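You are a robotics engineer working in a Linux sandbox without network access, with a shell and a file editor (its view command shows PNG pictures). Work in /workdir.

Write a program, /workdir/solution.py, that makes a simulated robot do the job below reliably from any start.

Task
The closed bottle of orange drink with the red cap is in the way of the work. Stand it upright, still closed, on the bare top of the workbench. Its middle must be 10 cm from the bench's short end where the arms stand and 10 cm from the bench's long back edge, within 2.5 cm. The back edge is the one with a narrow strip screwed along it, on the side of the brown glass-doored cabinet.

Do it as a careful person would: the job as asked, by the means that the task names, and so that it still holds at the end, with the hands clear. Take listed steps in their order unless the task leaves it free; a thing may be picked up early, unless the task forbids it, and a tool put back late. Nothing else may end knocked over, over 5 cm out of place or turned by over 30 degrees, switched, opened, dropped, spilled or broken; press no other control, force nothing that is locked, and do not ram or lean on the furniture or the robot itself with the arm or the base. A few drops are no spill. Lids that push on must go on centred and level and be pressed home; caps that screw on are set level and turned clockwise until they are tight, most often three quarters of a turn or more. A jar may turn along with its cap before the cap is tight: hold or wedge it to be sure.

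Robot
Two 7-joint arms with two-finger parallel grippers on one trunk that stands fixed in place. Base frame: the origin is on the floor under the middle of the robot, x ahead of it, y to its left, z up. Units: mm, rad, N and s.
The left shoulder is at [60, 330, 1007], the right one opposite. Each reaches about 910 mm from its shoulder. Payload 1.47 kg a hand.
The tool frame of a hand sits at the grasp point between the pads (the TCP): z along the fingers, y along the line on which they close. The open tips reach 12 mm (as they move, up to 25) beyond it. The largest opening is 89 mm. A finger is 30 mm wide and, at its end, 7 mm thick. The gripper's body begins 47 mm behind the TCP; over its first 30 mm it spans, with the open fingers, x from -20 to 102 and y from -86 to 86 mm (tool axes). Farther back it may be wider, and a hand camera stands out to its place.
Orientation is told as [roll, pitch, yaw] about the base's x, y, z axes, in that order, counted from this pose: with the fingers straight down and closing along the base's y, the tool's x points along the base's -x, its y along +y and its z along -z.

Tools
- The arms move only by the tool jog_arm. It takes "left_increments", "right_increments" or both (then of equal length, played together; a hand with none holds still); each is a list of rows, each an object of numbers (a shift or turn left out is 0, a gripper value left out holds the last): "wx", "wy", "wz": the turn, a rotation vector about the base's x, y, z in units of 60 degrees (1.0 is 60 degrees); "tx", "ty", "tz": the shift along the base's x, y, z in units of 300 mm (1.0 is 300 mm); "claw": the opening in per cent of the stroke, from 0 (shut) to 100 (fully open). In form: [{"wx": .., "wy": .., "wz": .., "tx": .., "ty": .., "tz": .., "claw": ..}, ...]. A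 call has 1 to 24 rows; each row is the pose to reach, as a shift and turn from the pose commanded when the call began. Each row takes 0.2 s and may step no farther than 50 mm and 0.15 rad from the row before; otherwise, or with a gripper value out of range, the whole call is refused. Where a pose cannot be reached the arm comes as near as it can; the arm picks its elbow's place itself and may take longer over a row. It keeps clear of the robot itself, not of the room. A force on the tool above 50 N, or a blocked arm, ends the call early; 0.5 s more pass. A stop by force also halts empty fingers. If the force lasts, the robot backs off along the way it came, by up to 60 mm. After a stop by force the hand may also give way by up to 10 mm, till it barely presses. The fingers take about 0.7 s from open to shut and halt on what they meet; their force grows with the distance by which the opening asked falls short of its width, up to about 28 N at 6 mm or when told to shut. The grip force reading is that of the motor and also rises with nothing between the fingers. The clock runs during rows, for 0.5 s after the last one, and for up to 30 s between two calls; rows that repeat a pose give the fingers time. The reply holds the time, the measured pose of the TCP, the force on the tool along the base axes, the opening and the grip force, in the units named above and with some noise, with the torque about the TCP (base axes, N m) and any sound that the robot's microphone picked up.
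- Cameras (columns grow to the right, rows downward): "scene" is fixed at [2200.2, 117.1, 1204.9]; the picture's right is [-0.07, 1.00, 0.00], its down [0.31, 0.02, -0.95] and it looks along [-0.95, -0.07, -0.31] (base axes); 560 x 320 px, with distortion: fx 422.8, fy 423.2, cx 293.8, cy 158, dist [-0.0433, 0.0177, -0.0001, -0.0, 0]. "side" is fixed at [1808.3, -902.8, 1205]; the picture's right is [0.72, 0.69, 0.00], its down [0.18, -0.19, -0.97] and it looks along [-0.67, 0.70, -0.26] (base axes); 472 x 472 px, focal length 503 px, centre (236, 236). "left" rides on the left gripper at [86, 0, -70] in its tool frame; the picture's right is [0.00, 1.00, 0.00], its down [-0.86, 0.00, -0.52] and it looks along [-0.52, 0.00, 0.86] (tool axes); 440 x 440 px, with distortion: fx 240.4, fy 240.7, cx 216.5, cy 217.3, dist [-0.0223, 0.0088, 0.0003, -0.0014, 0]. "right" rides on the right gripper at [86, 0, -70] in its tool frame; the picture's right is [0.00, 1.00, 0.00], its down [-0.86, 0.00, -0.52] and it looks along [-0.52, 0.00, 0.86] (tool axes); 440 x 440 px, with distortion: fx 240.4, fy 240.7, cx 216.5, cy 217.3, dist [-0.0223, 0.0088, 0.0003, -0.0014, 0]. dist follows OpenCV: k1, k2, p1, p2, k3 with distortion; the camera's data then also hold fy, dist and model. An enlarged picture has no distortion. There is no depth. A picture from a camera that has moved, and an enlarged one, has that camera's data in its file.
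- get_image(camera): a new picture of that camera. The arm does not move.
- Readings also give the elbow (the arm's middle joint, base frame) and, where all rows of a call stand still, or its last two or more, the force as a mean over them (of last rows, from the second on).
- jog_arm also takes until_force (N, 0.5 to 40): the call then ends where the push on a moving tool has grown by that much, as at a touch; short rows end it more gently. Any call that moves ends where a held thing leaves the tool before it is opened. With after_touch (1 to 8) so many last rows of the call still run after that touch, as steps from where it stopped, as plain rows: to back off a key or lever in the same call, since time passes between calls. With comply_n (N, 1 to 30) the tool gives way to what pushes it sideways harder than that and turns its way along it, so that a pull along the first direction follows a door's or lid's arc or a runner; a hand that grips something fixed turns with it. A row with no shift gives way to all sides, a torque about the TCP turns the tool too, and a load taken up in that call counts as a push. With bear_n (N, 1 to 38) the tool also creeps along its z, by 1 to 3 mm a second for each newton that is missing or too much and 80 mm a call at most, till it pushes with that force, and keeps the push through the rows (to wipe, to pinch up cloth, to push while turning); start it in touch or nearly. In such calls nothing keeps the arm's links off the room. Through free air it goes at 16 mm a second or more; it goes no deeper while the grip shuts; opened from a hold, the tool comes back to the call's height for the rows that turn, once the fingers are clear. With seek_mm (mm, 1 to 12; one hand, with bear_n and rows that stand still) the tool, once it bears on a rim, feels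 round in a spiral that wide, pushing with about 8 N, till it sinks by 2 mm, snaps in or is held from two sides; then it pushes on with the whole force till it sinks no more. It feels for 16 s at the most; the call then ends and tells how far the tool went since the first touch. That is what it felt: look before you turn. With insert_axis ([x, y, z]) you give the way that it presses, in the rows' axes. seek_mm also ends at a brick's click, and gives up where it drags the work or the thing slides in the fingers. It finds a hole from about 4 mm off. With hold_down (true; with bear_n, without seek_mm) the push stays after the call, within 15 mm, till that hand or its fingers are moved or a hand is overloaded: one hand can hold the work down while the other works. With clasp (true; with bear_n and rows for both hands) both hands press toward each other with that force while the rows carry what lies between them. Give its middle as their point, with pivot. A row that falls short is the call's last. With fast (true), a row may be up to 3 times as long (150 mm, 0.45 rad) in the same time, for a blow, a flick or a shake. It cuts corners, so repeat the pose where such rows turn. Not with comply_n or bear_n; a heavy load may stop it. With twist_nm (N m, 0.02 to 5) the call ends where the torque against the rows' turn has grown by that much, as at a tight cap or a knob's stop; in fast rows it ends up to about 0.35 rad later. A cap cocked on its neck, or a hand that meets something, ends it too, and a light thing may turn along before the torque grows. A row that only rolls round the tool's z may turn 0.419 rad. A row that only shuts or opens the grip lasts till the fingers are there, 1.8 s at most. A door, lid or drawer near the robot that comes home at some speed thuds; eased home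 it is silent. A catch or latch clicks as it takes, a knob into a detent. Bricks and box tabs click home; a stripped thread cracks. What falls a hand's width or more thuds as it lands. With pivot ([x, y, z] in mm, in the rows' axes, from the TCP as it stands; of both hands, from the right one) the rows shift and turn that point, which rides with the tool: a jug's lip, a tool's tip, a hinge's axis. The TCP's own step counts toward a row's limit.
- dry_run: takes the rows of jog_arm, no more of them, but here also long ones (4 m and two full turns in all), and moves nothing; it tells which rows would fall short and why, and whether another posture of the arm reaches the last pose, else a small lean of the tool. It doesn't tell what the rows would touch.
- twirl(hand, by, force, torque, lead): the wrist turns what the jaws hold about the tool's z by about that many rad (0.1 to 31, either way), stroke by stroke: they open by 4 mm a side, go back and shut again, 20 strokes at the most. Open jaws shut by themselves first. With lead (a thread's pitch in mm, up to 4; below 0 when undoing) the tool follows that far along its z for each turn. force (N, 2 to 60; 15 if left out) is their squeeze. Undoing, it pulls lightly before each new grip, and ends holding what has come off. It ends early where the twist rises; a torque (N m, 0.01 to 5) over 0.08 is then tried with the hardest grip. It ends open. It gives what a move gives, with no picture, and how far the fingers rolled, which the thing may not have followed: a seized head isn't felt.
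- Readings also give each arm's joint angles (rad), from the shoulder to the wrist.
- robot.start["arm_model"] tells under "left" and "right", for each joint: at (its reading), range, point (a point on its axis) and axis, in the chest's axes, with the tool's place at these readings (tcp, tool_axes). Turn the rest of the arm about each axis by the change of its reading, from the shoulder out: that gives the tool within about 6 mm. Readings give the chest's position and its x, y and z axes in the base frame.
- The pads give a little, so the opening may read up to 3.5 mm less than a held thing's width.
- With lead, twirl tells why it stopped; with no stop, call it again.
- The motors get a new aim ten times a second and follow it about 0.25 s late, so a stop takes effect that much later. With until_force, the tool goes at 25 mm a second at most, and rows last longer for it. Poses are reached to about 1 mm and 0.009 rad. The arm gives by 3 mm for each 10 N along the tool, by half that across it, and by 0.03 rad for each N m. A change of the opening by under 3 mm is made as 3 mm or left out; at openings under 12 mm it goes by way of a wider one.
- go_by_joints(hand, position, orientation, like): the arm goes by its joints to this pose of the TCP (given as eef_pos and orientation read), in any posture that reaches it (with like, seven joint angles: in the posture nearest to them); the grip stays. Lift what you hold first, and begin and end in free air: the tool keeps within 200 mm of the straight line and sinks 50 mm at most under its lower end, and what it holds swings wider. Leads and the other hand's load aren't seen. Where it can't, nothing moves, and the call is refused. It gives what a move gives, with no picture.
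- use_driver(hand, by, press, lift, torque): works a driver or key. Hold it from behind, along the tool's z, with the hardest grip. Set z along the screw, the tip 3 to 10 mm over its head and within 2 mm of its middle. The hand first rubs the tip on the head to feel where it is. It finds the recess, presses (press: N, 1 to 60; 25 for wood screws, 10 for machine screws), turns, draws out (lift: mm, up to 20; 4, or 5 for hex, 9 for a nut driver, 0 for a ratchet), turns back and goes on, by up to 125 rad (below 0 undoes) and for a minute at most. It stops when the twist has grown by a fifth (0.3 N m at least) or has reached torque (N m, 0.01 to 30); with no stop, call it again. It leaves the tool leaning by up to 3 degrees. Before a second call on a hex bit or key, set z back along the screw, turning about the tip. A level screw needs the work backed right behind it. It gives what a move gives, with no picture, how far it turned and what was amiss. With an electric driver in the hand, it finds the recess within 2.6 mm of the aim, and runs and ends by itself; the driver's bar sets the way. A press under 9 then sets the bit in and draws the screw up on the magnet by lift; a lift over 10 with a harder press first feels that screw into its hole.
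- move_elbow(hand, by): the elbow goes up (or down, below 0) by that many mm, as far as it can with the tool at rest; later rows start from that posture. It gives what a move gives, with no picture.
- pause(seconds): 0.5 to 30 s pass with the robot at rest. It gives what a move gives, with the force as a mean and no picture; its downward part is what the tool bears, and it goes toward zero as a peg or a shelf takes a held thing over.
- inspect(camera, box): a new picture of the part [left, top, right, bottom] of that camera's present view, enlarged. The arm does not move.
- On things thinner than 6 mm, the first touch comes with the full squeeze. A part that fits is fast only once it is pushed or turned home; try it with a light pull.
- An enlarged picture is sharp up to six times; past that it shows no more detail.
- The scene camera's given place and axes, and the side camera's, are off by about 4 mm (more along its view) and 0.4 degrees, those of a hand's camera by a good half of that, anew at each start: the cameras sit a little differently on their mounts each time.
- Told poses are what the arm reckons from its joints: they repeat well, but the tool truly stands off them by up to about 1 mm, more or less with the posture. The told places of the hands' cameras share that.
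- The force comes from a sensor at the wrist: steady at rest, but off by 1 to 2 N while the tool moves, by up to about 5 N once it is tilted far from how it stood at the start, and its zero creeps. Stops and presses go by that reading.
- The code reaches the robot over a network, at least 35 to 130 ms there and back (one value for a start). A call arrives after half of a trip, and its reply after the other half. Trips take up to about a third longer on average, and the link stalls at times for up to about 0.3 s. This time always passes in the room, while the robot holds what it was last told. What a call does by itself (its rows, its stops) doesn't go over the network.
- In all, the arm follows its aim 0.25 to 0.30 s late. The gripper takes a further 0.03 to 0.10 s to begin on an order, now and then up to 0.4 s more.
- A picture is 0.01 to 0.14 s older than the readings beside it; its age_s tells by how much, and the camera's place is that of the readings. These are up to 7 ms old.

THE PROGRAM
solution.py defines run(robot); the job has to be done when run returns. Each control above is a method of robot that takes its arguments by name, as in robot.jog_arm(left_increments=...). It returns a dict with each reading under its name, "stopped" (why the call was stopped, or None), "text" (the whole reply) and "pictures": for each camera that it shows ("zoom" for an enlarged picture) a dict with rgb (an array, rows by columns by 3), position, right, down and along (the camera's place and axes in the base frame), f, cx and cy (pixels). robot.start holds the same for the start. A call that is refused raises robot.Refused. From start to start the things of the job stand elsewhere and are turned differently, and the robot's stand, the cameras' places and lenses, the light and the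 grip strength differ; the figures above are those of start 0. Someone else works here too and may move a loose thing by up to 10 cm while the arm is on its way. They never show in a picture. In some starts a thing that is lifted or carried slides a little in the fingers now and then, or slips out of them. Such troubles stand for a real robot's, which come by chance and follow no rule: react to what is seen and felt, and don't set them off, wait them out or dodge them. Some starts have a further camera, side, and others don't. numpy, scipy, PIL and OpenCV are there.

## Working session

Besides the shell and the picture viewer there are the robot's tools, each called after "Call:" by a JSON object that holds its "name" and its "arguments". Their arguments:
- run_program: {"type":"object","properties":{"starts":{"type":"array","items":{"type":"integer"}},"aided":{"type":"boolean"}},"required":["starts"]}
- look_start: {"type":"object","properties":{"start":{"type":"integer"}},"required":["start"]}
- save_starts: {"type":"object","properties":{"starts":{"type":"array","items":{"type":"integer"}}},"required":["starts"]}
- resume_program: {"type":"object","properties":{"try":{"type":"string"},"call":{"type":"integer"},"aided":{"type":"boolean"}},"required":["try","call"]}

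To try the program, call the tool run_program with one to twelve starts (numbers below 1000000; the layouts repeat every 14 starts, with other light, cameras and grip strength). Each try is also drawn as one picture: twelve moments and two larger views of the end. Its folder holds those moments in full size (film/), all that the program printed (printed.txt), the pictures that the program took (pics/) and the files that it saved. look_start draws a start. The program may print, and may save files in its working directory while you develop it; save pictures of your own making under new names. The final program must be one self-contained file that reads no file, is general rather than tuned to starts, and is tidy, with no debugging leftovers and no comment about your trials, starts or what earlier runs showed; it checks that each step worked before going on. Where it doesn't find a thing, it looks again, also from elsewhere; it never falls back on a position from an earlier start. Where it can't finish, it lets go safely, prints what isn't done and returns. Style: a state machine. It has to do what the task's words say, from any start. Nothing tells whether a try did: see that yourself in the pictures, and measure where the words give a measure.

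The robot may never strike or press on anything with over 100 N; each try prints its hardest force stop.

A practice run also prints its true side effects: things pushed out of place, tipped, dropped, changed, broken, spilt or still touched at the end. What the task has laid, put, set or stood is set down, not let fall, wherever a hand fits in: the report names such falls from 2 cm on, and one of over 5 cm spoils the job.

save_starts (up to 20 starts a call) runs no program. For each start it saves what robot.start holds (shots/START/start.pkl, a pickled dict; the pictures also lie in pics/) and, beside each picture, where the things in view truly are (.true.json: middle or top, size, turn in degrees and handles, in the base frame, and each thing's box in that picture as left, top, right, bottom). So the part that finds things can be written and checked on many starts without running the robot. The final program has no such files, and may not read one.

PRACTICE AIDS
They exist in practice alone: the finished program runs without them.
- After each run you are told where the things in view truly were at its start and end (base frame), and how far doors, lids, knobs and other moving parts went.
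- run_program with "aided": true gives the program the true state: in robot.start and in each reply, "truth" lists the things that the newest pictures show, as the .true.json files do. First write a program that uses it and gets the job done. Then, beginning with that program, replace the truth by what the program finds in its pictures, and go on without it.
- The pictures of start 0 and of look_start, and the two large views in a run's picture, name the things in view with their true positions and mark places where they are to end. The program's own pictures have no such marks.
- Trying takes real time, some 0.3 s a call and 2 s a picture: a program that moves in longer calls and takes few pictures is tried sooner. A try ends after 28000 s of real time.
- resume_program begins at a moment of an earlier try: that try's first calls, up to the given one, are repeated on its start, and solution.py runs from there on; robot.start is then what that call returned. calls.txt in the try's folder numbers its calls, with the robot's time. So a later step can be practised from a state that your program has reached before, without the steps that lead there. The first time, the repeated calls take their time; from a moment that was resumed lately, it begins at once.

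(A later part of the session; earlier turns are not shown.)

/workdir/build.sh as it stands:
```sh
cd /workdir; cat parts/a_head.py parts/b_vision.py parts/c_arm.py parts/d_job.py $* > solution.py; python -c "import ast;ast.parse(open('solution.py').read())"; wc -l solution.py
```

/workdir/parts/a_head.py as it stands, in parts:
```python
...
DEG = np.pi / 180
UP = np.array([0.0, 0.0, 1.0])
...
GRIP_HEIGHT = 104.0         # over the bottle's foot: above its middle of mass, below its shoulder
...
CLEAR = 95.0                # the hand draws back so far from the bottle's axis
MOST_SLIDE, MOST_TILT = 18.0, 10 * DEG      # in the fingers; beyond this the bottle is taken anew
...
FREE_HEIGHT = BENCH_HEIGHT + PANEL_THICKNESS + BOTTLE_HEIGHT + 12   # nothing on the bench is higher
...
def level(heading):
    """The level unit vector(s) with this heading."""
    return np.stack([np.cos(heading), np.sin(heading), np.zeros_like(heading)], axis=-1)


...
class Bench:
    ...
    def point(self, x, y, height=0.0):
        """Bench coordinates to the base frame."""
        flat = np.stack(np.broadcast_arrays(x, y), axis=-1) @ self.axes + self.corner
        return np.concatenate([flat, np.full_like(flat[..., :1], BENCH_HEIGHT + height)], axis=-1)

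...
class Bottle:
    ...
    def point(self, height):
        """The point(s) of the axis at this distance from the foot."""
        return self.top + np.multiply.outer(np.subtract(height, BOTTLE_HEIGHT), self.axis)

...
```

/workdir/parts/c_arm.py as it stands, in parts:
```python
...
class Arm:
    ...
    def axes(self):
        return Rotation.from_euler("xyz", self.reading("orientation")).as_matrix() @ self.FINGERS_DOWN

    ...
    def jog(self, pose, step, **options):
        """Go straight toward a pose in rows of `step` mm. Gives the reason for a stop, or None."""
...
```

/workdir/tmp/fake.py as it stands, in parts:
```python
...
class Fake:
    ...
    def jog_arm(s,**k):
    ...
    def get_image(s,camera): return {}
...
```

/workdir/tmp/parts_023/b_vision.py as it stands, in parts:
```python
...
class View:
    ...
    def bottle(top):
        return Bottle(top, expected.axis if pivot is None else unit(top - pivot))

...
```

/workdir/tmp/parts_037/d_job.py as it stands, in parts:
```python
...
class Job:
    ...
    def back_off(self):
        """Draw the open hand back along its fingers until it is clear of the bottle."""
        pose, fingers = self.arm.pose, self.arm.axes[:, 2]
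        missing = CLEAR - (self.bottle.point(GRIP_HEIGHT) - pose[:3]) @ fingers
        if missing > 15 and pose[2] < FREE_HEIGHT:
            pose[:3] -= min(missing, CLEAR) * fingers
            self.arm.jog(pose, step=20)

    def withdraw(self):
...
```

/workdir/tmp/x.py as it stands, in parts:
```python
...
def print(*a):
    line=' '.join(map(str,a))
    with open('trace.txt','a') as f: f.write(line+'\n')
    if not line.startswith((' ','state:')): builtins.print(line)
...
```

```bash
cd /workdir && cat runs/042_start429/printed.txt; grep -n "" runs/042_start429/trace.txt | sed -n '30,140p' | cut -c1-230
```

```text
the bottle has slid in the fingers
injected drop at leg 4
the bottle has slid in the fingers
the bottle has slid in the fingers
the bottle has slid in the fingers
the bottle has slid in the fingers
trouble: the bottle is not in view
NOTE go_by_joints 76.3 heard: thud, thud
trouble: the bottle was not found
trouble: the bottle was not found
trouble: the bottle was not found
trouble: the bottle was not found
trouble: the bottle was not found
trouble: the bottle was not found
trouble: the bottle was not found
not done: the bottle has not been stood in its place (the bottle was not found)
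30:      seen  [824.   66.7 830.1] tilt 0.0
31:     35.5 jog_a l [732. 172. 866.] [-49.  10.] open 88.8 F [-0.2  0.1  1.1] q [ 0.2  0.7 -0.2  1.8  2.2  1.1 -2.6] 
32:      truth [822.0, 70.0, 832.0] tilt 0 ahead 135.7 up -34.4 lean 0.0 axis at tcp 135.7 cap [822.0, 70.0, 922.0]
33:      seen  [823.7  66.9 832.8] tilt 0.0
34:     36.8 jog_a l [760. 138. 860.] [-49.  10.] open 88.8 F [-0.2  0.1  1. ] q [ 0.2  0.8 -0.2  1.7  2.2  1.  -2.5] 
35:      truth [822.0, 70.0, 832.0] tilt 0 ahead 92.3 up -27.9 lean 0.0 axis at tcp 92.3 cap [822.0, 70.0, 922.0]
36:      seen  [823.3  67.1 832.9] tilt 0.0
37:     38.1 jog_a l [791. 104. 852.] [-49.  10.] open 88.8 F [-0.1  0.1  1. ] q [ 0.3  0.9 -0.2  1.5  2.2  0.9 -2.5] 
38:      truth [822.0, 70.0, 832.0] tilt 0 ahead 46.2 up -20.1 lean 0.0 axis at tcp 46.2 cap [822.0, 70.0, 922.0]
39:      seen  [823.1  67.2 832.9] tilt 0.0
40:     39.6 jog_a l [826.  64. 843.] [-49.  10.] open 88.8 F [-0.1  0.1  1. ] q [ 0.3  1.  -0.2  1.3  2.2  0.9 -2.4] 
41:state: grasp
42:      truth [822.0, 70.0, 832.0] tilt 0 ahead -6.7 up -11.0 lean 0.0 axis at tcp -6.7 cap [822.0, 70.0, 922.0]
43:      seen  [822.   67.9 833.2] tilt 0.0
44:     41.6 jog_a l [826.  65. 843.] [-49.  10.] open 47.2 F [-0.5  0.2  1.2] q [ 0.3  1.  -0.2  1.3  2.2  0.9 -2.4] 
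45:      truth [821.0, 69.0, 832.0] tilt 0 ahead -6.0 up -11.3 lean 0.5 axis at tcp -5.9 cap [821.0, 68.0, 923.0]
46:      seen  [821.8  66.3 833. ] tilt 0.0
47:state: carry
48:     43.5 jog_a l [827.  64. 863.] [-49.  10.] open 47.2 F [-0.1 -0.1 -2.7] q [ 0.3  1.  -0.2  1.3  2.2  0.8 -2.4] 
49:      truth [822.0, 68.0, 851.0] tilt 0 ahead -5.7 up -11.7 lean 0.5 axis at tcp -5.6 cap [822.0, 67.0, 942.0]
50:      seen  [824.1  67.  852.6] tilt 1.4
51:     46.4 jog_a l [725.  67. 862.] [-60.  10.] open 47.2 F [-0.2  0.1 -2.9] q [ 0.3  0.8 -0.2  1.7  2.1  1.1 -2.5] 
52:      truth [721.0, 72.0, 840.0] tilt 4 ahead -6.0 up -21.7 lean -3.7 axis at tcp -7.4 cap [718.0, 77.0, 931.0]
53:      seen  [723.3  70.6 840.9] tilt 4.6
54:the bottle has slid in the fingers
55:     47.7 jog_a l [727.  65. 872.] [-61.  14.] open 47.2 F [ 0.2  0.2 -2.7] q [ 0.3  0.7 -0.2  1.7  2.   1.  -2.4] 
56:      truth [722.0, 71.0, 852.0] tilt 0 ahead -7.9 up -20.4 lean 0.9 axis at tcp -7.6 cap [723.0, 70.0, 942.0]
57:      seen  [724.3  69.2 852.1] tilt 1.2
58:     49.8 jog_a l [626.  66. 873.] [-72.  14.] open 47.2 F [-0.3  0.5 -2.7] q [ 0.3  0.6 -0.2  2.   1.9  1.2 -2.5] 
59:      truth [622.0, 73.0, 851.0] tilt 0 ahead -7.9 up -21.8 lean 0.6 axis at tcp -7.7 cap [622.0, 72.0, 942.0]
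60:      seen  [623.6  70.7 851.8] tilt 1.2
61:     52.5 jog_a l [526.  67. 872.] [-84.  14.] open 47.6 F [-0.3  0.6  0.8] q [ 0.3  0.4 -0.2  2.2  1.7  1.3 -2.6] 
62:injected drop at leg 4
63:     53.4 jog_a l [526.  67. 872.] [-83.  14.] open 48.0 F [-0.3  0.8  0.8] q [ 0.3  0.4 -0.2  2.2  1.7  1.3 -2.6] 
64:      truth [523.0, 87.0, 827.0] tilt 2 ahead -20.2 up -45.0 lean -1.3 axis at tcp -21.2 cap [522.0, 89.0, 917.0]
65:      seen  [525.6  69.8 828.1] tilt 12.1
66:the bottle has slid in the fingers
67:     54.9 jog_a l [527.  62. 896.] [-84.  26.] open 48.0 F [-0.2  0.7 -3.2] q [ 0.4  0.3 -0.2  2.2  1.5  1.1 -2.4] 
68:      truth [523.0, 90.0, 856.0] tilt 11 ahead -28.6 up -39.7 lean 10.1 axis at tcp -21.5 cap [523.0, 74.0, 945.0]
69:      seen  [524.9  73.5 856.8] tilt 2.1
70:the bottle has slid in the fingers
71:     56.0 jog_a l [525.  60. 891.] [-84.  27.] open 48.0 F [-0.3  0.6 -2.9] q [ 0.4  0.3 -0.2  2.2  1.5  1.1 -2.4] 
72:      truth [522.0, 90.0, 851.0] tilt 12 ahead -30.4 up -39.7 lean 12.0 axis at tcp -22.0 cap [522.0, 71.0, 940.0]
73:      seen  [523.7  72.5 851.3] tilt 1.5
74:     58.0 jog_a l [424.  61. 890.] [-94.  27.] open 48.0 F [ 0.1  0.8 -3. ] q [ 0.4  0.1 -0.2  2.4  1.4  1.1 -2.5] 
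75:      truth [427.0, 91.0, 851.0] tilt 12 ahead -29.7 up -39.2 lean 11.5 axis at tcp -21.7 cap [424.0, 73.0, 940.0]
76:      seen  [425.2  74.  848.7] tilt 1.6
77:the bottle has slid in the fingers
78:     59.2 jog_a l [425.  63. 894.] [-95.  26.] open 48.0 F [-0.3  0.7 -3.1] q [ 0.4  0.1 -0.2  2.4  1.4  1.2 -2.5] 
79:      truth [428.0, 92.0, 855.0] tilt 11 ahead -29.4 up -38.9 lean 10.4 axis at tcp -22.2 cap [425.0, 76.0, 943.0]
80:      seen  [425.7  74.9 854.5] tilt 1.5
81:state: set_down
82:     60.5 pause l [425.  63. 894.] [-95.  26.] open 48.0 F [-0.3  0.6 -3.1] q [ 0.4  0.1 -0.2  2.4  1.4  1.2 -2.5] 
83:     63.5 jog_a l [424.  62. 856.] [-95.  26.] open 48.0 F [-0.6  0.9 -3.1] q [ 0.4  0.2 -0.2  2.4  1.4  1.2 -2.6] stopped in row 12 (left hand): the force on the tool changed by as much as was asked; the commanded pose now lie
84:     64.8 pause l [424.  62. 856.] [-96.  26.] open 48.0 F [-0.7  0.8 -3. ] q [ 0.4  0.2 -0.2  2.4  1.4  1.2 -2.6] 
85:     65.9 jog_a l [425.  62. 856.] [-95.  26.] open 48.0 F [-1.1  0.8 -0.5] q [ 0.4  0.2 -0.2  2.4  1.4  1.2 -2.6] 
86:     67.1 pause l [424.  62. 856.] [-95.  26.] open 48.0 F [-0.7  0.5  0.2] q [ 0.4  0.2 -0.2  2.4  1.4  1.1 -2.6] 
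87:      truth [427.0, 91.0, 816.0] tilt 11 ahead -29.2 up -39.8 lean 10.3 axis at tcp -22.0 cap [424.0, 75.0, 905.0]
88:      seen  [425.3  74.2 816.9] tilt 1.6
89:the bottle has slid in the fingers
90:state: release
91:      truth [427.0, 91.0, 816.0] tilt 11 ahead -29.2 up -39.8 lean 10.3 axis at tcp -22.0 cap [424.0, 75.0, 905.0]
92:      seen  [425.3  74.2 816.8] tilt 1.6
93:     68.7 jog_a l [424.  63. 855.] [-95.  26.] open 88.8 F [-0.7  1.2  2.1] q [ 0.4  0.2 -0.2  2.4  1.4  1.1 -2.6] 
94:     70.4 jog_a l [431. 143. 895.] [-95.  26.] open 88.8 F [-0.6  1.  -3.1] q [ 0.2  0.1 -0.3  2.4  1.2  1.3 -2.5] 
95:state: verify
96:      truth [432.0, 171.0, 855.0] tilt 9 ahead -27.5 up -39.8 lean 8.8 axis at tcp -21.4 cap [432.0, 157.0, 945.0]
97:      seen  [431.1 156.8 853.4] tilt 0.0
98:trouble: the bottle is not in view
99:state: recover
100:     71.5 jog_a l [432. 144. 894.] [-95.  26.] open 88.8 F [-0.5  0.8 -3. ] q [ 0.2  0.1 -0.3  2.4  1.2  1.3 -2.5] 
101:     73.2 jog_a l [ 417.  138. 1028.] [-95.  26.] open 88.8 F [-0.1  0.9 -3.2] q [ 0.2 -0.2 -0.3  2.4  1.1  1.4 -2.1] 
102:state: find_bottle
103:      truth [418.0, 166.0, 988.0] tilt 9 ahead -27.6 up -39.6 lean 8.9 axis at tcp -21.4 cap [417.0, 152.0, 1078.0]
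104:NOTE go_by_joints 76.3 heard: thud, thud
105:     76.3 go_by l [ 407.  116. 1071.] [-65.  65.] open 88.8 F [-0.2  0.3  0.7] q [ 0.4 -0.5  0.   2.3  0.4  1.  -0.9] 
106:      truth [321.0, -50.0, 594.0] tilt 122 ahead 114.6 up -476.8
107:     78.7 go_by l [ 351.  330. 1130.] [ 0. 75.] open 88.8 F [ 0.  -0.3 -0.1] q [-0.  -0.8  0.   2.3  0.   1.4  0. ] 
108:     81.1 go_by r [ 605. -378. 1059.] [26. 45.] open 88.8 F [ 0.7 -0.1 -0.4] q [-0.1 -0.2 -0.1  2.2  0.8  0.6 -1.2] 
109:      truth [215.0, -441.0, 28.0] tilt 90 ahead -379.1 up -1030.7
110:     83.9 go_by r [ 350. -330. 1130.] [-0. 75.] open 88.8 F [0.2 0.1 0.6] q [-0.  -0.8  0.   2.3  0.   1.4 -0. ] 
111:     85.8 go_by l [ 524.   96. 1070.] [-27.  65.] open 88.8 F [-0.1 -0.5  0.3] q [ 0.4 -0.2  0.   2.1  0.   0.8 -0. ] 
112:      truth [215.0, -441.0, 28.0] tilt 90 ahead -32.1 up -1042.1
113:     88.3 go_by l [ 621.  120. 1070.] [ 0. 48.] open 88.8 F [ 0.1 -0.6  0.1] q [ 0.3  0.   0.1  2.  -0.8  0.7  0.9] 
114:     90.2 go_by l [ 689.   79. 1062.] [ 7. 25.] open 88.8 F [ 0.2 -1.1  0.2] q [ 0.4  0.2  0.1  1.8 -1.6  0.5  1.8] 
115:      truth [215.0, -441.0, 28.0] tilt 90 ahead -533.3 up -1034.3
116:     92.6 go_by l [ 605.  115. 1060.] [39. 45.] open 88.8 F [ 0.4 -0.8 -0.3] q [ 0.5  0.2  0.2  1.8 -0.9  1.2  1.7] 
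117:      truth [215.0, -441.0, 28.0] tilt 90 ahead -654.1 up -1031.5
118:trouble: the bottle was not found
119:state: recover
120:     93.9 jog_a l [ 605.  115. 1060.] [39. 45.] open 88.8 F [ 0.2 -0.9 -0.3] q [ 0.5  0.2  0.2  1.7 -0.9  1.2  1.7] 
121:     94.8 jog_a l [ 605.  115. 1060.] [39. 45.] open 88.8 F [ 0.4 -0.9 -0.4] q [ 0.5  0.2  0.2  1.7 -0.9  1.2  1.7] 
122:state: find_bottle
123:      truth [215.0, -441.0, 28.0] tilt 90 ahead -654.6 up -1031.5
124:     96.8 go_by l [ 383.   52. 1071.] [25. 65.] open 88.8 F [ 0.1 -0.6 -0.3] q [ 0.8 -0.3  0.1  2.1 -0.4  1.2  1.5] 
125:      truth [215.0, -441.0, 28.0] tilt 90 ahead -359.5 up -1042.7
126:     99.0 go_by l [ 398.  216. 1107.] [15. 74.] open 88.8 F [ 0.  -0.1 -0.3] q [ 0.4 -0.6  0.1  2.2 -0.2  1.3  0.7] 
127:    100.7 go_by l [ 350.  331. 1130.] [-0. 75.] open 88.8 F [-0.2 -0.2  0.1] q [ 0.  -0.8 -0.   2.3 -0.   1.4  0. ] 
128:    103.1 go_by r [ 604. -378. 1059.] [26. 45.] open 88.8 F [ 0.7 -0.3  0.2] q [-0.1 -0.2 -0.1  2.2  0.8  0.6 -1.2] 
129:      truth [215.0, -441.0, 28.0] tilt 90 ahead -378.7 up -1031.2
130:    105.9 go_by r [ 350. -330. 1130.] [ 0. 75.] open 88.8 F [0.4 0.3 0.7] q [ 0.  -0.8  0.   2.3 -0.   1.4 -0. ] 
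131:    108.5 go_by l [ 524.   98. 1070.] [-27.  65.] open 88.8 F [-0.1 -0.3  0.3] q [ 0.4 -0.2  0.   2.1  0.   0.8 -0. ] 
132:      truth [215.0, -441.0, 28.0] tilt 90 ahead -35.5 up -1042.5
133:    111.7 go_by l [ 620.  120. 1069.] [ 0. 48.] open 88.8 F [-0.1 -0.6  0. ] q [ 0.3  0.   0.1  2.  -0.8  0.7  0.9] 
134:    113.6 go_by l [ 689.   79. 1062.] [ 7. 25.] open 88.8 F [-0.2 -0.7  0. ] q [ 0.4  0.2  0.1  1.8 -1.6  0.5  1.8] 
135:      truth [215.0, -441.0, 28.0] tilt 90 ahead -533.9 up -1034.0
136:    115.9 go_by l [ 604.  115. 1060.] [39. 45.] open 88.8 F [-0.1 -0.7 -0.6] q [ 0.5  0.2  0.2  1.7 -0.9  1.2  1.7] 
137:      truth [215.0, -441.0, 28.0] tilt 90 ahead -654.1 up -1032.3
138:trouble: the bottle was not found
139:state: recover
140:    117.3 jog_a l [ 605.  115. 1060.] [39. 45.] open 88.8 F [ 0.  -0.9 -0.6] q [ 0.5  0.2  0.2  1.7 -0.9  1.2  1.7] 
```

View /workdir/runs/042_start429/film.png

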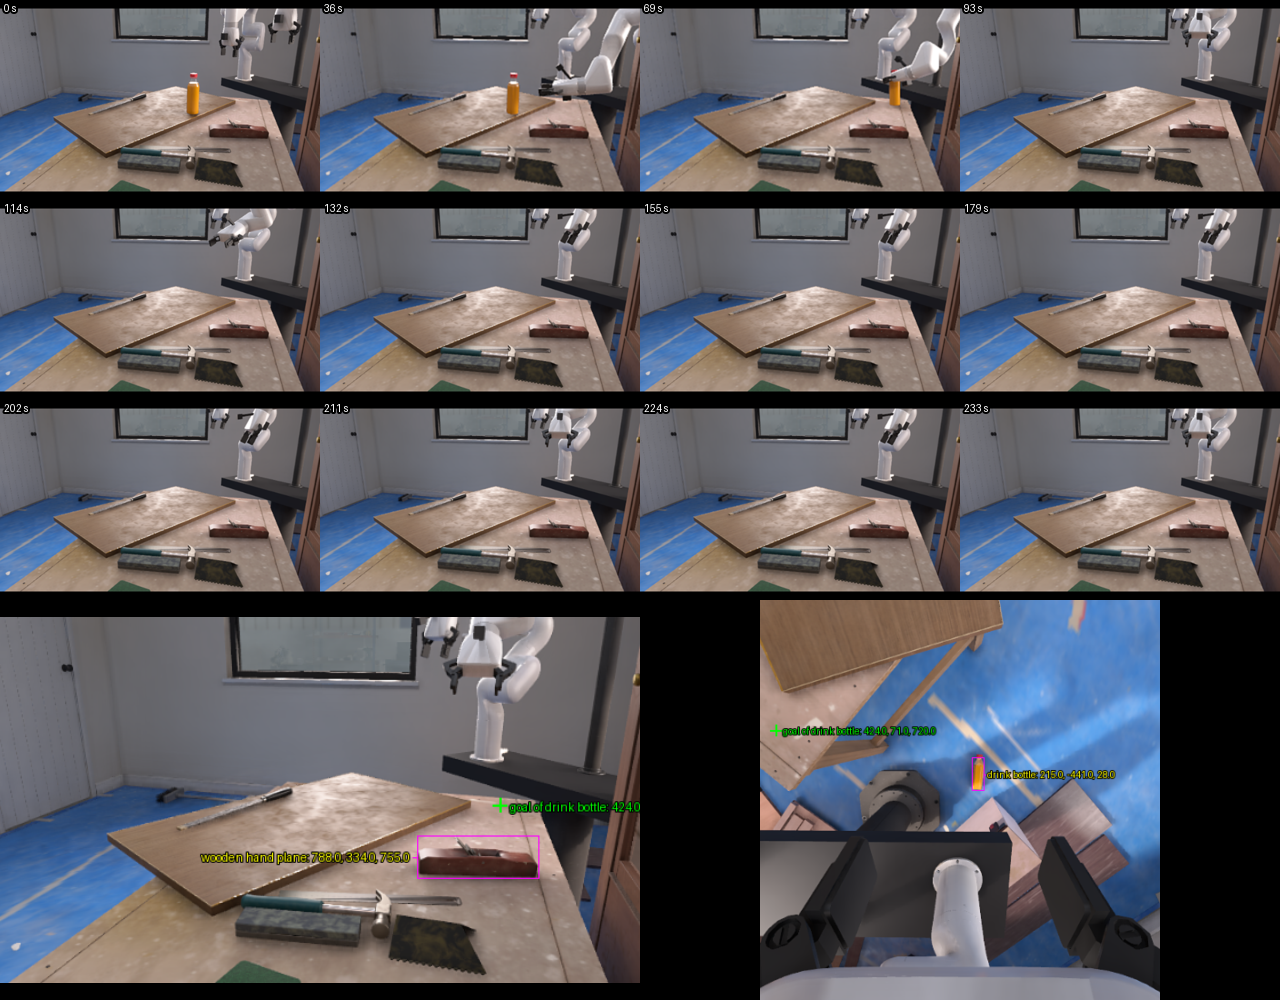

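```bash
cd /workdir && ls runs/042_start429/pics | grep png | head -50; sed -n '25,70p' runs/042_start429/calls.txt | cut -c1-160
```

```text
000_left.png
000_right.png
000_scene.png
000_side.png
007_right.png
009_right.png
015_left.png
018_left.png
022_left.png
024_left.png
029_left.png
031_left.png
034_left.png
036_left.png
038_left.png
041_left.png
043_left.png
045_left.png
048_left.png
050_left.png
054_left.png
056_left.png
058_left.png
061_left.png
063_left.png
070_left.png
071_left.png
075_left.png
078_left.png
079_scene.png
080_side.png
082_left.png
083_scene.png
084_side.png
087_right.png
088_scene.png
089_side.png
092_left.png
093_scene.png
094_side.png
097_left.png
098_scene.png
099_side.png
101_left.png
102_scene.png
103_side.png
106_left.png
107_scene.png
108_side.png
110_left.png
25 35.5 s jog_arm
26 35.7 s get_image
27 36.8 s jog_arm
28 37.0 s get_image
29 38.1 s jog_arm
30 38.2 s get_image
31 39.6 s jog_arm
32 39.7 s get_image
33 41.6 s jog_arm
34 41.8 s get_image
35 43.5 s jog_arm
36 43.7 s get_image
37 46.4 s jog_arm
38 46.6 s get_image
39 47.7 s jog_arm
40 47.9 s get_image
41 49.8 s jog_arm
42 50.0 s get_image
43 52.5 s jog_arm
44 53.4 s jog_arm
45 53.5 s get_image
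46 54.9 s jog_arm
47 55.0 s get_image
48 56.0 s jog_arm
49 56.1 s get_image
50 58.0 s jog_arm
51 58.2 s get_image
52 59.2 s jog_arm
53 59.3 s get_image
54 60.5 s pause
55 63.5 s jog_arm
56 64.8 s pause
57 65.9 s jog_arm
58 67.1 s pause
59 67.2 s get_image
60 67.4 s get_image
61 68.7 s jog_arm
62 70.4 s jog_arm
63 70.6 s get_image
64 71.5 s jog_arm
65 73.2 s jog_arm
66 73.3 s get_image
67 73.5 s get_image
68 73.7 s get_image
69 76.3 s go_by_joints
70 76.5 s get_image
```

```bash
cd /workdir && python -c "
from PIL import Image
d='runs/042_start429/pics/'
ims=[Image.open(d+n).convert('RGB') for n in ['043_left.png','054_left.png','071_left.png','075_left.png','078_left.png']]
s=Image.open(d+'080_side.png').convert('RGB')
W=Image.new('RGB',(440*3,440*2))
for k,i in enumerate(ims): W.paste(i,(440*(k%3),440*(k//3)))
W.paste(s.crop((100,100,320,320)).resize((440,440)),(880,440))
W.save('tmp/wedge.png')"
```

```text
(no output)
```

View /workdir/tmp/wedge.png

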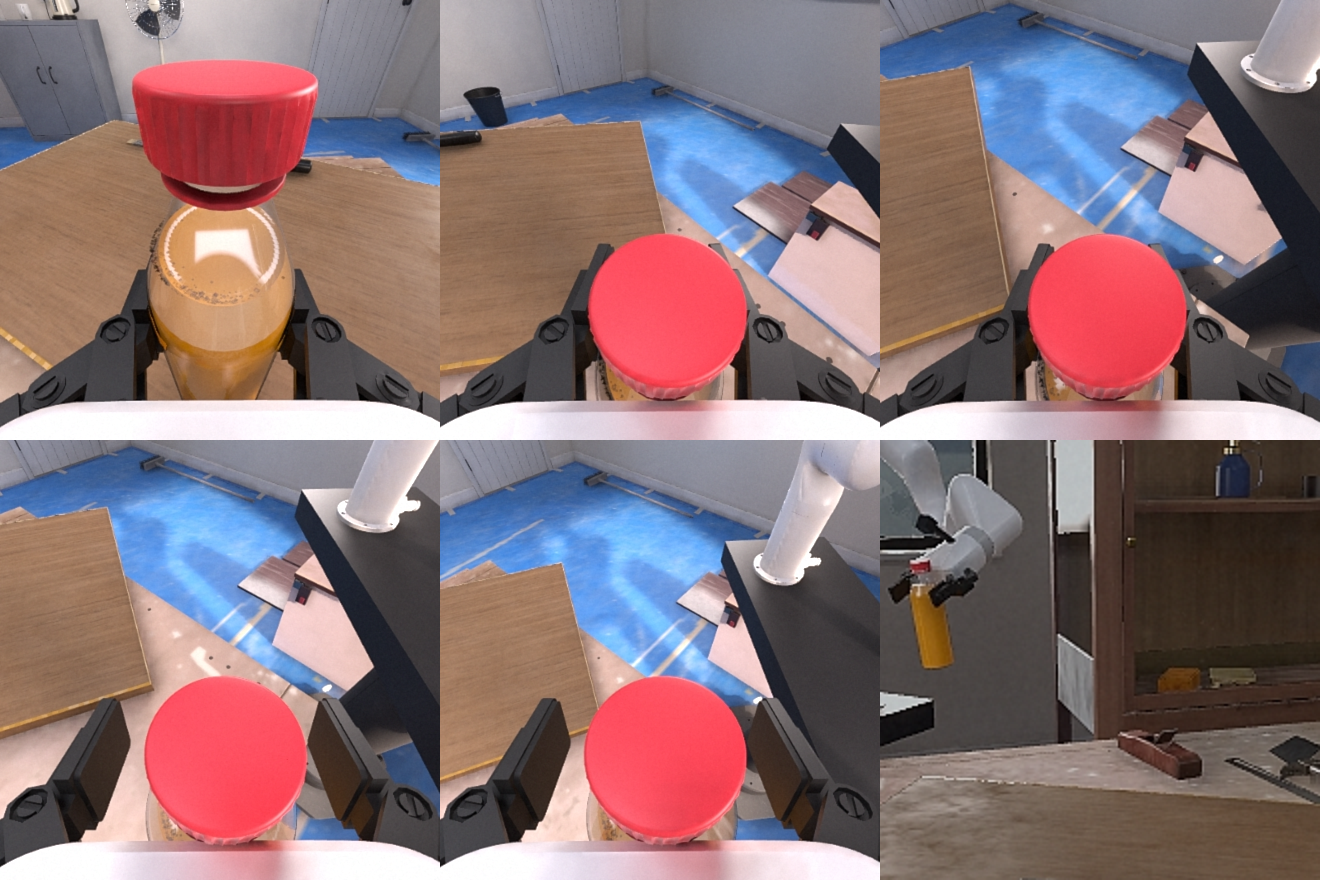

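```bash
cd /workdir && cat > tmp/exp1.py <<'EOF'


def run(robot):
    np.set_printoptions(precision=1,suppress=True,linewidth=200)
    r=robot.pause(seconds=0.5)
    def show(tag):
        g=robot.get_image(camera='left'); w=robot.pause(seconds=0.5)
        T={t['name']:t for t in g.get('truth',[])}; b=T.get('drink bottle')
        print(tag,w['left_eef_pos'],'open',w['left_opening'],'F',w['left_mean force'],b and (b['centre'],b.get('tilt')))
    show('start')
    for c in (62,70,80,90,100):
        robot.jog_arm(left_increments=[{'claw':c}]); show(f'claw {c}')
    d=-level(np.array(-95*DEG))
    for k in range(6):
        robot.jog_arm(left_increments=[{'tx':d[0]*12/300,'ty':d[1]*12/300}]); show(f'back {k}')
EOF
sh build.sh tmp/exp1.py
```

```text
1078 solution.py
```

Call:
{"name": "resume_program", "arguments": {"try": "042_start429", "call": 60, "aided": true}}

```text
start 429: the program ran to its end; ended at 95 s after 36 calls; force stops 0; side effects: drink/cap is still touched; picture: runs/043_start429/film.png
truly, at the start (base frame, mm): drink bottle middle [822.0, 70.0, 832.0], turned -93.0 degrees; near bench end top [877.0, 113.0, 720.0], turned -45.0 degrees; bottle cap middle [822.0, 70.0, 922.0], turned -93.0 degrees
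truly, at the end (base frame, mm): drink bottle middle [430.0, 156.0, 815.0], turned -145.0 degrees; near bench end top [877.0, 113.0, 720.0], turned -45.0 degrees; bottle cap middle [430.0, 149.0, 906.0], turned -145.0 degrees; wooden hand plane middle [788.0, 334.0, 755.0], turned -33.0 degrees
start [424.2, 61.9, 855.7] open 48.0 F [-0.69, 0.5, 0.38] ([427.0, 91.0, 816.0], 11)
claw 62 [424.2, 62.3, 855.1] open 54.8 F [-0.44, 1.24, 2.87] ([427.0, 92.0, 816.0], 10)
claw 70 [424.2, 62.5, 855.2] open 62.0 F [-0.59, 1.09, 1.7] ([427.0, 92.0, 816.0], 10)
claw 80 [424.2, 62.7, 854.5] open 70.8 F [-0.48, 1.24, 2.58] ([427.0, 92.0, 816.0], 10)
claw 90 [423.7, 62.1, 854.7] open 80.0 F [-0.56, 1.25, 2.04] ([427.0, 92.0, 816.0], 10)
claw 100 [423.7, 62.2, 854.9] open 88.8 F [-0.49, 1.13, 1.59] ([427.0, 92.0, 816.0], 10)
back 0 [424.8, 73.7, 854.4] open 88.8 F [-0.54, 0.88, -1.07] ([427.0, 98.0, 816.0], 7)
back 1 [426.2, 86.1, 853.8] open 88.8 F [-0.43, 0.57, -2.82] ([428.0, 107.0, 815.0], 4)
back 2 [426.8, 98.1, 854.4] open 88.8 F [-0.33, 0.96, -0.87] ([427.0, 123.0, 816.0], 7)
back 3 [427.9, 109.9, 853.4] open 88.8 F [-0.63, 0.52, -2.75] ([428.0, 130.0, 815.0], 3)
back 4 [429.3, 121.9, 854.3] open 88.8 F [-0.62, 0.91, -2.23] ([429.0, 145.0, 816.0], 6)
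back 5 [429.7, 134.1, 854.1] open 88.8 F [-0.53, 0.71, -2.6] ([430.0, 157.0, 815.0], 5)
```

```bash
cd /workdir && cat > tmp/exp1.py <<'EOF'


def run(robot):
    np.set_printoptions(precision=1,suppress=True,linewidth=200)
    def show(tag):
        g=robot.get_image(camera='left'); w=robot.pause(seconds=0.5)
        T={t['name']:t for t in g.get('truth',[])}; b=T.get('drink bottle')
        print(tag,w['left_eef_pos'],'open',w['left_opening'],'F',w['left_mean force'],b and (b['centre'],b.get('tilt')))
    show('start')
    robot.jog_arm(left_increments=[{'claw':100}]); show('open')
    d=-level(np.array(-95*DEG))
    for k in range(2):
        robot.jog_arm(left_increments=[{'tz':-3/300}]); show(f'down {k}')
    for k in range(6):
        robot.jog_arm(left_increments=[{'tx':d[0]*12/300,'ty':d[1]*12/300,'tz':-1/300}]); show(f'back {k}')
    robot.get_image(camera='side')
EOF
sh build.sh tmp/exp1.py
```

```text
1079 solution.py
```

Call:
{"name": "resume_program", "arguments": {"try": "042_start429", "call": 60, "aided": true}}

```text
start 429: the program ran to its end; ended at 89 s after 30 calls; force stops 0; side effects: none; picture: runs/044_start429/film.png
truly, at the start (base frame, mm): drink bottle middle [822.0, 70.0, 832.0], turned -93.0 degrees; near bench end top [877.0, 113.0, 720.0], turned -45.0 degrees; bottle cap middle [822.0, 70.0, 922.0], turned -93.0 degrees
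truly, at the end (base frame, mm): drink bottle middle [431.0, 108.0, 814.0], turned -146.0 degrees; near bench end top [877.0, 113.0, 720.0], turned -45.0 degrees; bottle cap middle [431.0, 108.0, 904.0], turned -146.0 degrees; wooden hand plane middle [788.0, 334.0, 755.0], turned -33.0 degrees
start [424.2, 61.9, 855.6] open 48.0 F [-0.71, 0.5, 0.33] ([427.0, 91.0, 816.0], 11)
open [423.8, 62.7, 854.7] open 88.8 F [-0.54, 1.25, 2.16] ([427.0, 92.0, 816.0], 10)
down 0 [424.0, 62.5, 852.3] open 88.8 F [-0.48, 1.52, 4.32] ([428.0, 93.0, 815.0], 10)
down 1 [424.7, 63.0, 850.3] open 88.8 F [-0.54, 2.03, 6.66] ([428.0, 93.0, 814.0], 10)
back 0 [424.7, 74.6, 847.8] open 88.8 F [-0.36, 1.44, 3.01] ([429.0, 98.0, 815.0], 6)
back 1 [425.9, 86.6, 846.6] open 88.8 F [-0.29, 1.08, 0.46] ([430.0, 105.0, 815.0], 2)
back 2 [427.3, 98.1, 845.6] open 88.8 F [-0.53, 0.61, 0.62] ([431.0, 108.0, 814.0], 0)
back 3 [427.4, 110.0, 844.6] open 88.8 F [-0.63, 0.75, 0.82] ([431.0, 108.0, 814.0], 0)
back 4 [428.7, 122.2, 843.7] open 88.8 F [-0.28, 0.68, 0.79] ([431.0, 108.0, 814.0], 0)
back 5 [429.9, 133.8, 842.1] open 88.8 F [-0.43, 0.84, 0.54] ([431.0, 108.0, 814.0], 0)
```

```bash
cd /workdir && cat > tmp/exp1.py <<'EOF'


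def run(robot):
    np.set_printoptions(precision=1,suppress=True,linewidth=200)
    def show(tag):
        g=robot.get_image(camera='left'); w=robot.pause(seconds=0.5)
        T={t['name']:t for t in g.get('truth',[])}; b=T.get('drink bottle')
        print(tag,w['left_eef_pos'],'open',w['left_opening'],'F',w['left_mean force'],b and (b['centre'],b.get('tilt')))
    show('start')
    robot.jog_arm(left_increments=[{'claw':100}]); show('open')
    d=-level(np.array(-95*DEG))
    robot.jog_arm(left_increments=[{'tx':d[0]*17*k/300,'ty':d[1]*17*k/300,'tz':-2.3*k/300} for k in range(1,6)]); show(f'back')
    show('later')
EOF
sh build.sh tmp/exp1.py
```

```text
1076 solution.py
```

Call:
{"name": "resume_program", "arguments": {"try": "042_start429", "call": 60, "aided": true}}

```text
start 429: the program ran to its end; ended at 76 s after 10 calls; force stops 0; side effects: none; picture: runs/045_start429/film.png
truly, at the start (base frame, mm): drink bottle middle [822.0, 70.0, 832.0], turned -93.0 degrees; near bench end top [877.0, 113.0, 720.0], turned -45.0 degrees; bottle cap middle [822.0, 70.0, 922.0], turned -93.0 degrees
truly, at the end (base frame, mm): drink bottle middle [431.0, 109.0, 814.0], turned -146.0 degrees; near bench end top [877.0, 113.0, 720.0], turned -45.0 degrees; bottle cap middle [431.0, 109.0, 904.0], turned -146.0 degrees; wooden hand plane middle [788.0, 334.0, 755.0], turned -33.0 degrees
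start [424.2, 61.9, 855.6] open 48.0 F [-0.71, 0.5, 0.33] ([427.0, 91.0, 816.0], 11)
open [423.8, 62.7, 854.6] open 88.8 F [-0.54, 1.24, 2.15] ([427.0, 92.0, 816.0], 10)
back [430.8, 146.9, 843.0] open 88.8 F [-0.44, 0.82, 0.62] ([431.0, 109.0, 814.0], 0)
later [430.8, 146.9, 843.0] open 88.8 F [-0.45, 0.83, 0.63] ([431.0, 109.0, 814.0], 0)
```

```bash
cd /workdir && python - <<'EOF'
p='parts/d_job.py'
s=open(p).read()
old='''        """Draw the open hand back along its fingers until it is clear of the bottle."""
        pose, fingers = self.arm.pose, self.arm.axes[:, 2]
        missing = CLEAR - (self.bottle.point(GRIP_HEIGHT) - pose[:3]) @ fingers
        if missing > 15 and pose[2] < FREE_HEIGHT:
            pose[:3] -= min(missing, CLEAR) * fingers
            self.arm.jog(pose, step=20)
'''
new='''        """Draw the open hand back along its fingers until it is clear of the bottle. From high on a
        standing bottle it goes a lower way, or it would lift the bottle by its cap."""
        pose, fingers, grip = self.arm.pose, self.arm.axes[:, 2], self.bottle.point(GRIP_HEIGHT)
        missing = CLEAR - (grip - pose[:3]) @ fingers
        if missing > 15 and pose[2] < FREE_HEIGHT:
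            high = not self.bottle.lies and pose[2] - grip[2] > MOST_SLIDE and abs(pose[4]) < 30 * DEG
            pose[:3] -= min(missing, CLEAR) * (level(pose[3]) - 0.15 * UP if high else fingers)
            self.arm.jog(pose, step=20)
'''
assert old in s
open(p,'w').write(s.replace(old,new))
EOF
mk(){ (cat tmp/trace.py; printf "\nMODE='$1'\n"; cat tmp/$2) > tmp/x.py; sh build.sh tmp/x.py; }; mk drop inject.py; ls runs | grep 042_
```

```text
1129 solution.py
042_start429
042_start440
042_start462
042_start464
042_start466
042_start467
042_start470
042_start472
042_start473
042_start474
042_start475
042_start62
```

```bash
cd /workdir && python - <<'EOF'
p='parts/d_job.py'
s=open(p).read()
old=''' and abs(pose[4]) < 30 * DEG
            pose[:3] -='''
new='''
            pose[:3] -='''
assert old in s
open(p,'w').write(s.replace(old,new))
EOF
grep -n -A10 "def back_off" parts/d_job.py
mk(){ (cat tmp/trace.py; printf "\nMODE='$1'\n"; cat tmp/$2) > tmp/x.py; sh build.sh tmp/x.py; }; mk drop inject.py
```

```text
403:    def back_off(self):
404-        """Draw the open hand back along its fingers until it is clear of the bottle. From high on a
405-        standing bottle it goes a lower way, or it would lift the bottle by its cap."""
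406-        pose, fingers, grip = self.arm.pose, self.arm.axes[:, 2], self.bottle.point(GRIP_HEIGHT)
407-        missing = CLEAR - (grip - pose[:3]) @ fingers
408-        if missing > 15 and pose[2] < FREE_HEIGHT:
409-            high = not self.bottle.lies and pose[2] - grip[2] > MOST_SLIDE
410-            pose[:3] -= min(missing, CLEAR) * (level(pose[3]) - 0.15 * UP if high else fingers)
411-            self.arm.jog(pose, step=20)
412-
413-    def withdraw(self):
1129 solution.py
```

Call:
{"name": "run_program", "arguments": {"starts": [429,440,462,464,466,467,470,472,473,474,475,62], "aided": true}}

```text
start 429: the program ran to its end; ended at 101 s after 92 calls; force stops 0; side effects: none; picture: runs/046_start429/film.png
truly, at the start (base frame, mm): drink bottle middle [822.0, 70.0, 832.0], turned -93.0 degrees; near bench end top [877.0, 113.0, 720.0], turned -45.0 degrees; bottle cap middle [822.0, 70.0, 922.0], turned -93.0 degrees
truly, at the end (base frame, mm): drink bottle middle [424.0, 76.0, 814.0], turned -140.0 degrees; near bench end top [877.0, 113.0, 720.0], turned -45.0 degrees; bottle cap middle [424.0, 76.0, 904.0], turned -140.0 degrees
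injected drop at leg 4
the bottle has slid in the fingers
done: the bottle stands 100 mm from the back edge and 98 mm from the near end

start 440: the program ran to its end; ended at 96 s after 101 calls; force stops 0; side effects: none; picture: runs/046_start440/film.png
truly, at the start (base frame, mm): drink bottle middle [696.0, 469.0, 832.0], turned 33.0 degrees; near bench end top [590.0, 700.0, 720.0], turned 0.0 degrees; bottle cap middle [696.0, 469.0, 922.0], turned 33.0 degrees; wooden hand plane middle [371.0, 793.0, 755.0], turned 12.0 degrees
truly, at the end (base frame, mm): drink bottle middle [299.0, 354.0, 814.0], turned 20.0 degrees; near bench end top [590.0, 700.0, 720.0], turned 0.0 degrees; bottle cap middle [299.0, 354.0, 904.0], turned 20.0 degrees
the bottle has slid in the fingers
injected drop at leg 4
the bottle has slid in the fingers
the bottle has slid in the fingers
the bottle has slid in the fingers
done: the bottle stands 100 mm from the back edge and 106 mm from the near end

start 462: the program ran to its end; ended at 96 s after 94 calls; force stops 0; side effects: none; picture: runs/046_start462/film.png
truly, at the start (base frame, mm): drink bottle middle [875.0, -82.0, 832.0], turned -66.0 degrees; near bench end top [841.0, 78.0, 720.0], turned -45.0 degrees
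truly, at the end (base frame, mm): drink bottle middle [385.0, 40.0, 814.0], turned 34.0 degrees; near bench end top [841.0, 78.0, 720.0], turned -45.0 degrees; bottle cap middle [385.0, 40.0, 904.0], turned 34.0 degrees
injected drop at leg 3
the bottle has slid in the fingers
the bottle has slid in the fingers
the hold has become poor: the bottle is set down here
done: the bottle stands 98 mm from the back edge and 99 mm from the near end

start 464: the program ran to its end; ended at 103 s after 96 calls; force stops 0; side effects: none; picture: runs/046_start464/film.png
truly, at the start (base frame, mm): drink bottle middle [787.0, -309.0, 832.0], turned 34.0 degrees; near bench end top [841.0, 78.0, 720.0], turned -45.0 degrees; bottle cap middle [787.0, -309.0, 922.0], turned 34.0 degrees; wooden hand plane middle [752.0, 299.0, 755.0], turned -33.0 degrees
truly, at the end (base frame, mm): drink bottle middle [392.0, 30.0, 814.0], turned 103.0 degrees; near bench end top [841.0, 78.0, 720.0], turned -45.0 degrees; bottle cap middle [392.0, 30.0, 904.0], turned 103.0 degrees
injected drop at leg 4
the bottle has slid in the fingers
trouble: the bottle is slipping out of the fingers
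done: the bottle stands 98 mm from the back edge and 102 mm from the near end

start 466: the program ran to its end; ended at 96 s after 96 calls; force stops 0; side effects: none; picture: runs/046_start466/film.png
truly, at the start (base frame, mm): drink bottle middle [742.0, 11.0, 832.0], turned -46.0 degrees; near bench end top [912.0, 149.0, 720.0], turned -45.0 degrees; bottle cap middle [742.0, 11.0, 922.0], turned -46.0 degrees
truly, at the end (base frame, mm): drink bottle middle [464.0, 110.0, 814.0], turned 62.0 degrees; near bench end top [912.0, 149.0, 720.0], turned -45.0 degrees; bottle cap middle [464.0, 110.0, 904.0], turned 62.0 degrees
NOTE jog_arm 46.1 heard: thud
injected drop at leg 4
trouble: the bottle has left its place in the fingers
done: the bottle stands 101 mm from the back edge and 104 mm from the near end

start 467: the program ran to its end; ended at 101 s after 92 calls; force stops 0; side effects: none; picture: runs/046_start467/film.png
truly, at the start (base frame, mm): drink bottle middle [690.0, -234.0, 832.0], turned -124.0 degrees; near bench end top [912.0, 78.0, 720.0], turned -45.0 degrees; bottle cap middle [690.0, -234.0, 922.0], turned -124.0 degrees
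truly, at the end (base frame, mm): drink bottle middle [467.0, 36.0, 814.0], turned -68.0 degrees; near bench end top [912.0, 78.0, 720.0], turned -45.0 degrees; bottle cap middle [467.0, 36.0, 904.0], turned -68.0 degrees
injected drop at leg 2
the bottle has slid in the fingers
the bottle has slid in the fingers
the bottle has slid in the fingers
the hold has become poor: the bottle is set down here
done: the bottle stands 99 mm from the back edge and 99 mm from the near end

start 470: the program ran to its end; ended at 95 s after 90 calls; force stops 0; side effects: none; picture: runs/046_start470/film.png
truly, at the start (base frame, mm): drink bottle middle [676.0, -257.0, 832.0], turned 78.0 degrees; near bench end top [841.0, 78.0, 720.0], turned -45.0 degrees; bottle cap middle [676.0, -257.0, 922.0], turned 78.0 degrees
truly, at the end (base frame, mm): drink bottle middle [389.0, 35.0, 814.0], turned 139.0 degrees; near bench end top [841.0, 78.0, 720.0], turned -45.0 degrees; bottle cap middle [389.0, 35.0, 904.0], turned 139.0 degrees
injected drop at leg 2
the bottle has slid in the fingers
the bottle has slid in the fingers
the hold has become poor: the bottle is set down here
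done: the bottle stands 98 mm from the back edge and 100 mm from the near end

start 472: the program ran to its end; ended at 109 s after 105 calls; force stops 0; side effects: none; picture: runs/046_start472/film.png
truly, at the start (base frame, mm): drink bottle middle [803.0, -215.0, 832.0], turned 53.0 degrees; near bench end top [877.0, 113.0, 720.0], turned -45.0 degrees; bottle cap middle [803.0, -215.0, 922.0], turned 53.0 degrees
truly, at the end (base frame, mm): drink bottle middle [426.0, 72.0, 814.0], turned 112.0 degrees; near bench end top [877.0, 113.0, 720.0], turned -45.0 degrees; bottle cap middle [426.0, 72.0, 904.0], turned 112.0 degrees
injected drop at leg 4
the bottle has slid in the fingers
the bottle has slid in the fingers
the bottle has slid in the fingers
the bottle has slid in the fingers
the bottle has slid in the fingers
trouble: the bottle has left its place in the fingers
done: the bottle stands 100 mm from the back edge and 100 mm from the near end

start 473: the program ran to its end; ended at 100 s after 97 calls; force stops 0; side effects: none; picture: runs/046_start473/film.png
truly, at the start (base frame, mm): drink bottle middle [699.0, -154.0, 832.0], turned 128.0 degrees; near bench end top [891.0, -28.0, 720.0], turned -135.0 degrees
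truly, at the end (base frame, mm): drink bottle middle [852.0, 425.0, 814.0], turned -171.0 degrees; near bench end top [891.0, -28.0, 720.0], turned -135.0 degrees; bottle cap middle [852.0, 425.0, 904.0], turned -170.0 degrees
injected drop at leg 2
the bottle has slid in the fingers
the bottle has slid in the fingers
the hold has become poor: the bottle is set down here
done: the bottle stands 97 mm from the back edge and 99 mm from the near end

start 474: the program ran to its end; ended at 72 s after 66 calls; force stops 0; side effects: none; picture: runs/046_start474/film.png
truly, at the start (base frame, mm): drink bottle middle [753.0, -90.0, 832.0], turned 22.0 degrees; near bench end top [947.0, 114.0, 720.0], turned -45.0 degrees; bottle cap middle [753.0, -90.0, 922.0], turned 22.0 degrees
truly, at the end (base frame, mm): drink bottle middle [503.0, 66.0, 814.0], turned 72.0 degrees; near bench end top [947.0, 114.0, 720.0], turned -45.0 degrees; bottle cap middle [503.0, 66.0, 904.0], turned 72.0 degrees
injected drop at leg 2
the bottle has slid in the fingers
the bottle has slid in the fingers
the bottle has slid in the fingers
the bottle has slid in the fingers
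done: the bottle stands 105 mm from the back edge and 97 mm from the near end

start 475: the program ran to its end; ended at 91 s after 90 calls; force stops 0; side effects: none; picture: runs/046_start475/film.png
truly, at the start (base frame, mm): drink bottle middle [702.0, 48.0, 832.0], turned -141.0 degrees; near bench end top [877.0, 113.0, 720.0], turned -45.0 degrees; bottle cap middle [702.0, 48.0, 922.0], turned -141.0 degrees; wooden hand plane middle [788.0, 334.0, 755.0], turned -33.0 degrees
truly, at the end (base frame, mm): drink bottle middle [426.0, 73.0, 814.0], turned -112.0 degrees; near bench end top [877.0, 113.0, 720.0], turned -45.0 degrees; bottle cap middle [426.0, 73.0, 904.0], turned -112.0 degrees
injected drop at leg 4
the bottle has slid in the fingers
the bottle has slid in the fingers
done: the bottle stands 101 mm from the back edge and 102 mm from the near end

start 62: the program ran to its end; ended at 98 s after 89 calls; force stops 0; side effects: none; picture: runs/046_start62/film.png
truly, at the start (base frame, mm): drink bottle middle [696.0, 469.0, 832.0], turned 33.0 degrees; near bench end top [590.0, 700.0, 720.0], turned 0.0 degrees; bottle cap middle [696.0, 469.0, 922.0], turned 33.0 degrees; wooden hand plane middle [371.0, 793.0, 755.0], turned 12.0 degrees
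truly, at the end (base frame, mm): drink bottle middle [300.0, 350.0, 814.0], turned 46.0 degrees; near bench end top [590.0, 700.0, 720.0], turned 0.0 degrees; bottle cap middle [300.0, 350.0, 904.0], turned 46.0 degrees
injected drop at leg 3
the bottle has slid in the fingers
the bottle has slid in the fingers
the hold has become poor: the bottle is set down here
done: the bottle stands 102 mm from the back edge and 100 mm from the near end
```

```bash
cd /workdir && sh build.sh && awk 'length>120{print FILENAME": "FNR": "length}' solution.py; grep -nE "truth|open\(|trace|inject|start [0-9]|trial|debug|TODO|import (os|sys|pickle|json)" solution.py; python -m pyflakes solution.py 2>&1 | head; python - <<'EOF'
import ast,re
s=open('/workdir/solution.py').read()
t=ast.parse(s)
names=set()
for n in ast.walk(t):
    if isinstance(n,(ast.FunctionDef,ast.ClassDef)): names.add(n.name)
    if isinstance(n,ast.Name) and isinstance(n.ctx,ast.Store): names.add(n.id)
    if isinstance(n,ast.Attribute) and isinstance(n.ctx,ast.Store): names.add(n.attr)
    if isinstance(n,ast.alias): names.add(n.asname or n.name)
print('used once:',[n for n in names if len(re.findall(r'\b'+re.escape(n)+r'\b',s))<2])
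EOF
cp solution.py tmp/good_047.py; rm -rf tmp/parts_047; cp -r parts tmp/parts_047
```

```text
1065 solution.py
python3.13: No module named pyflakes
used once: []
```

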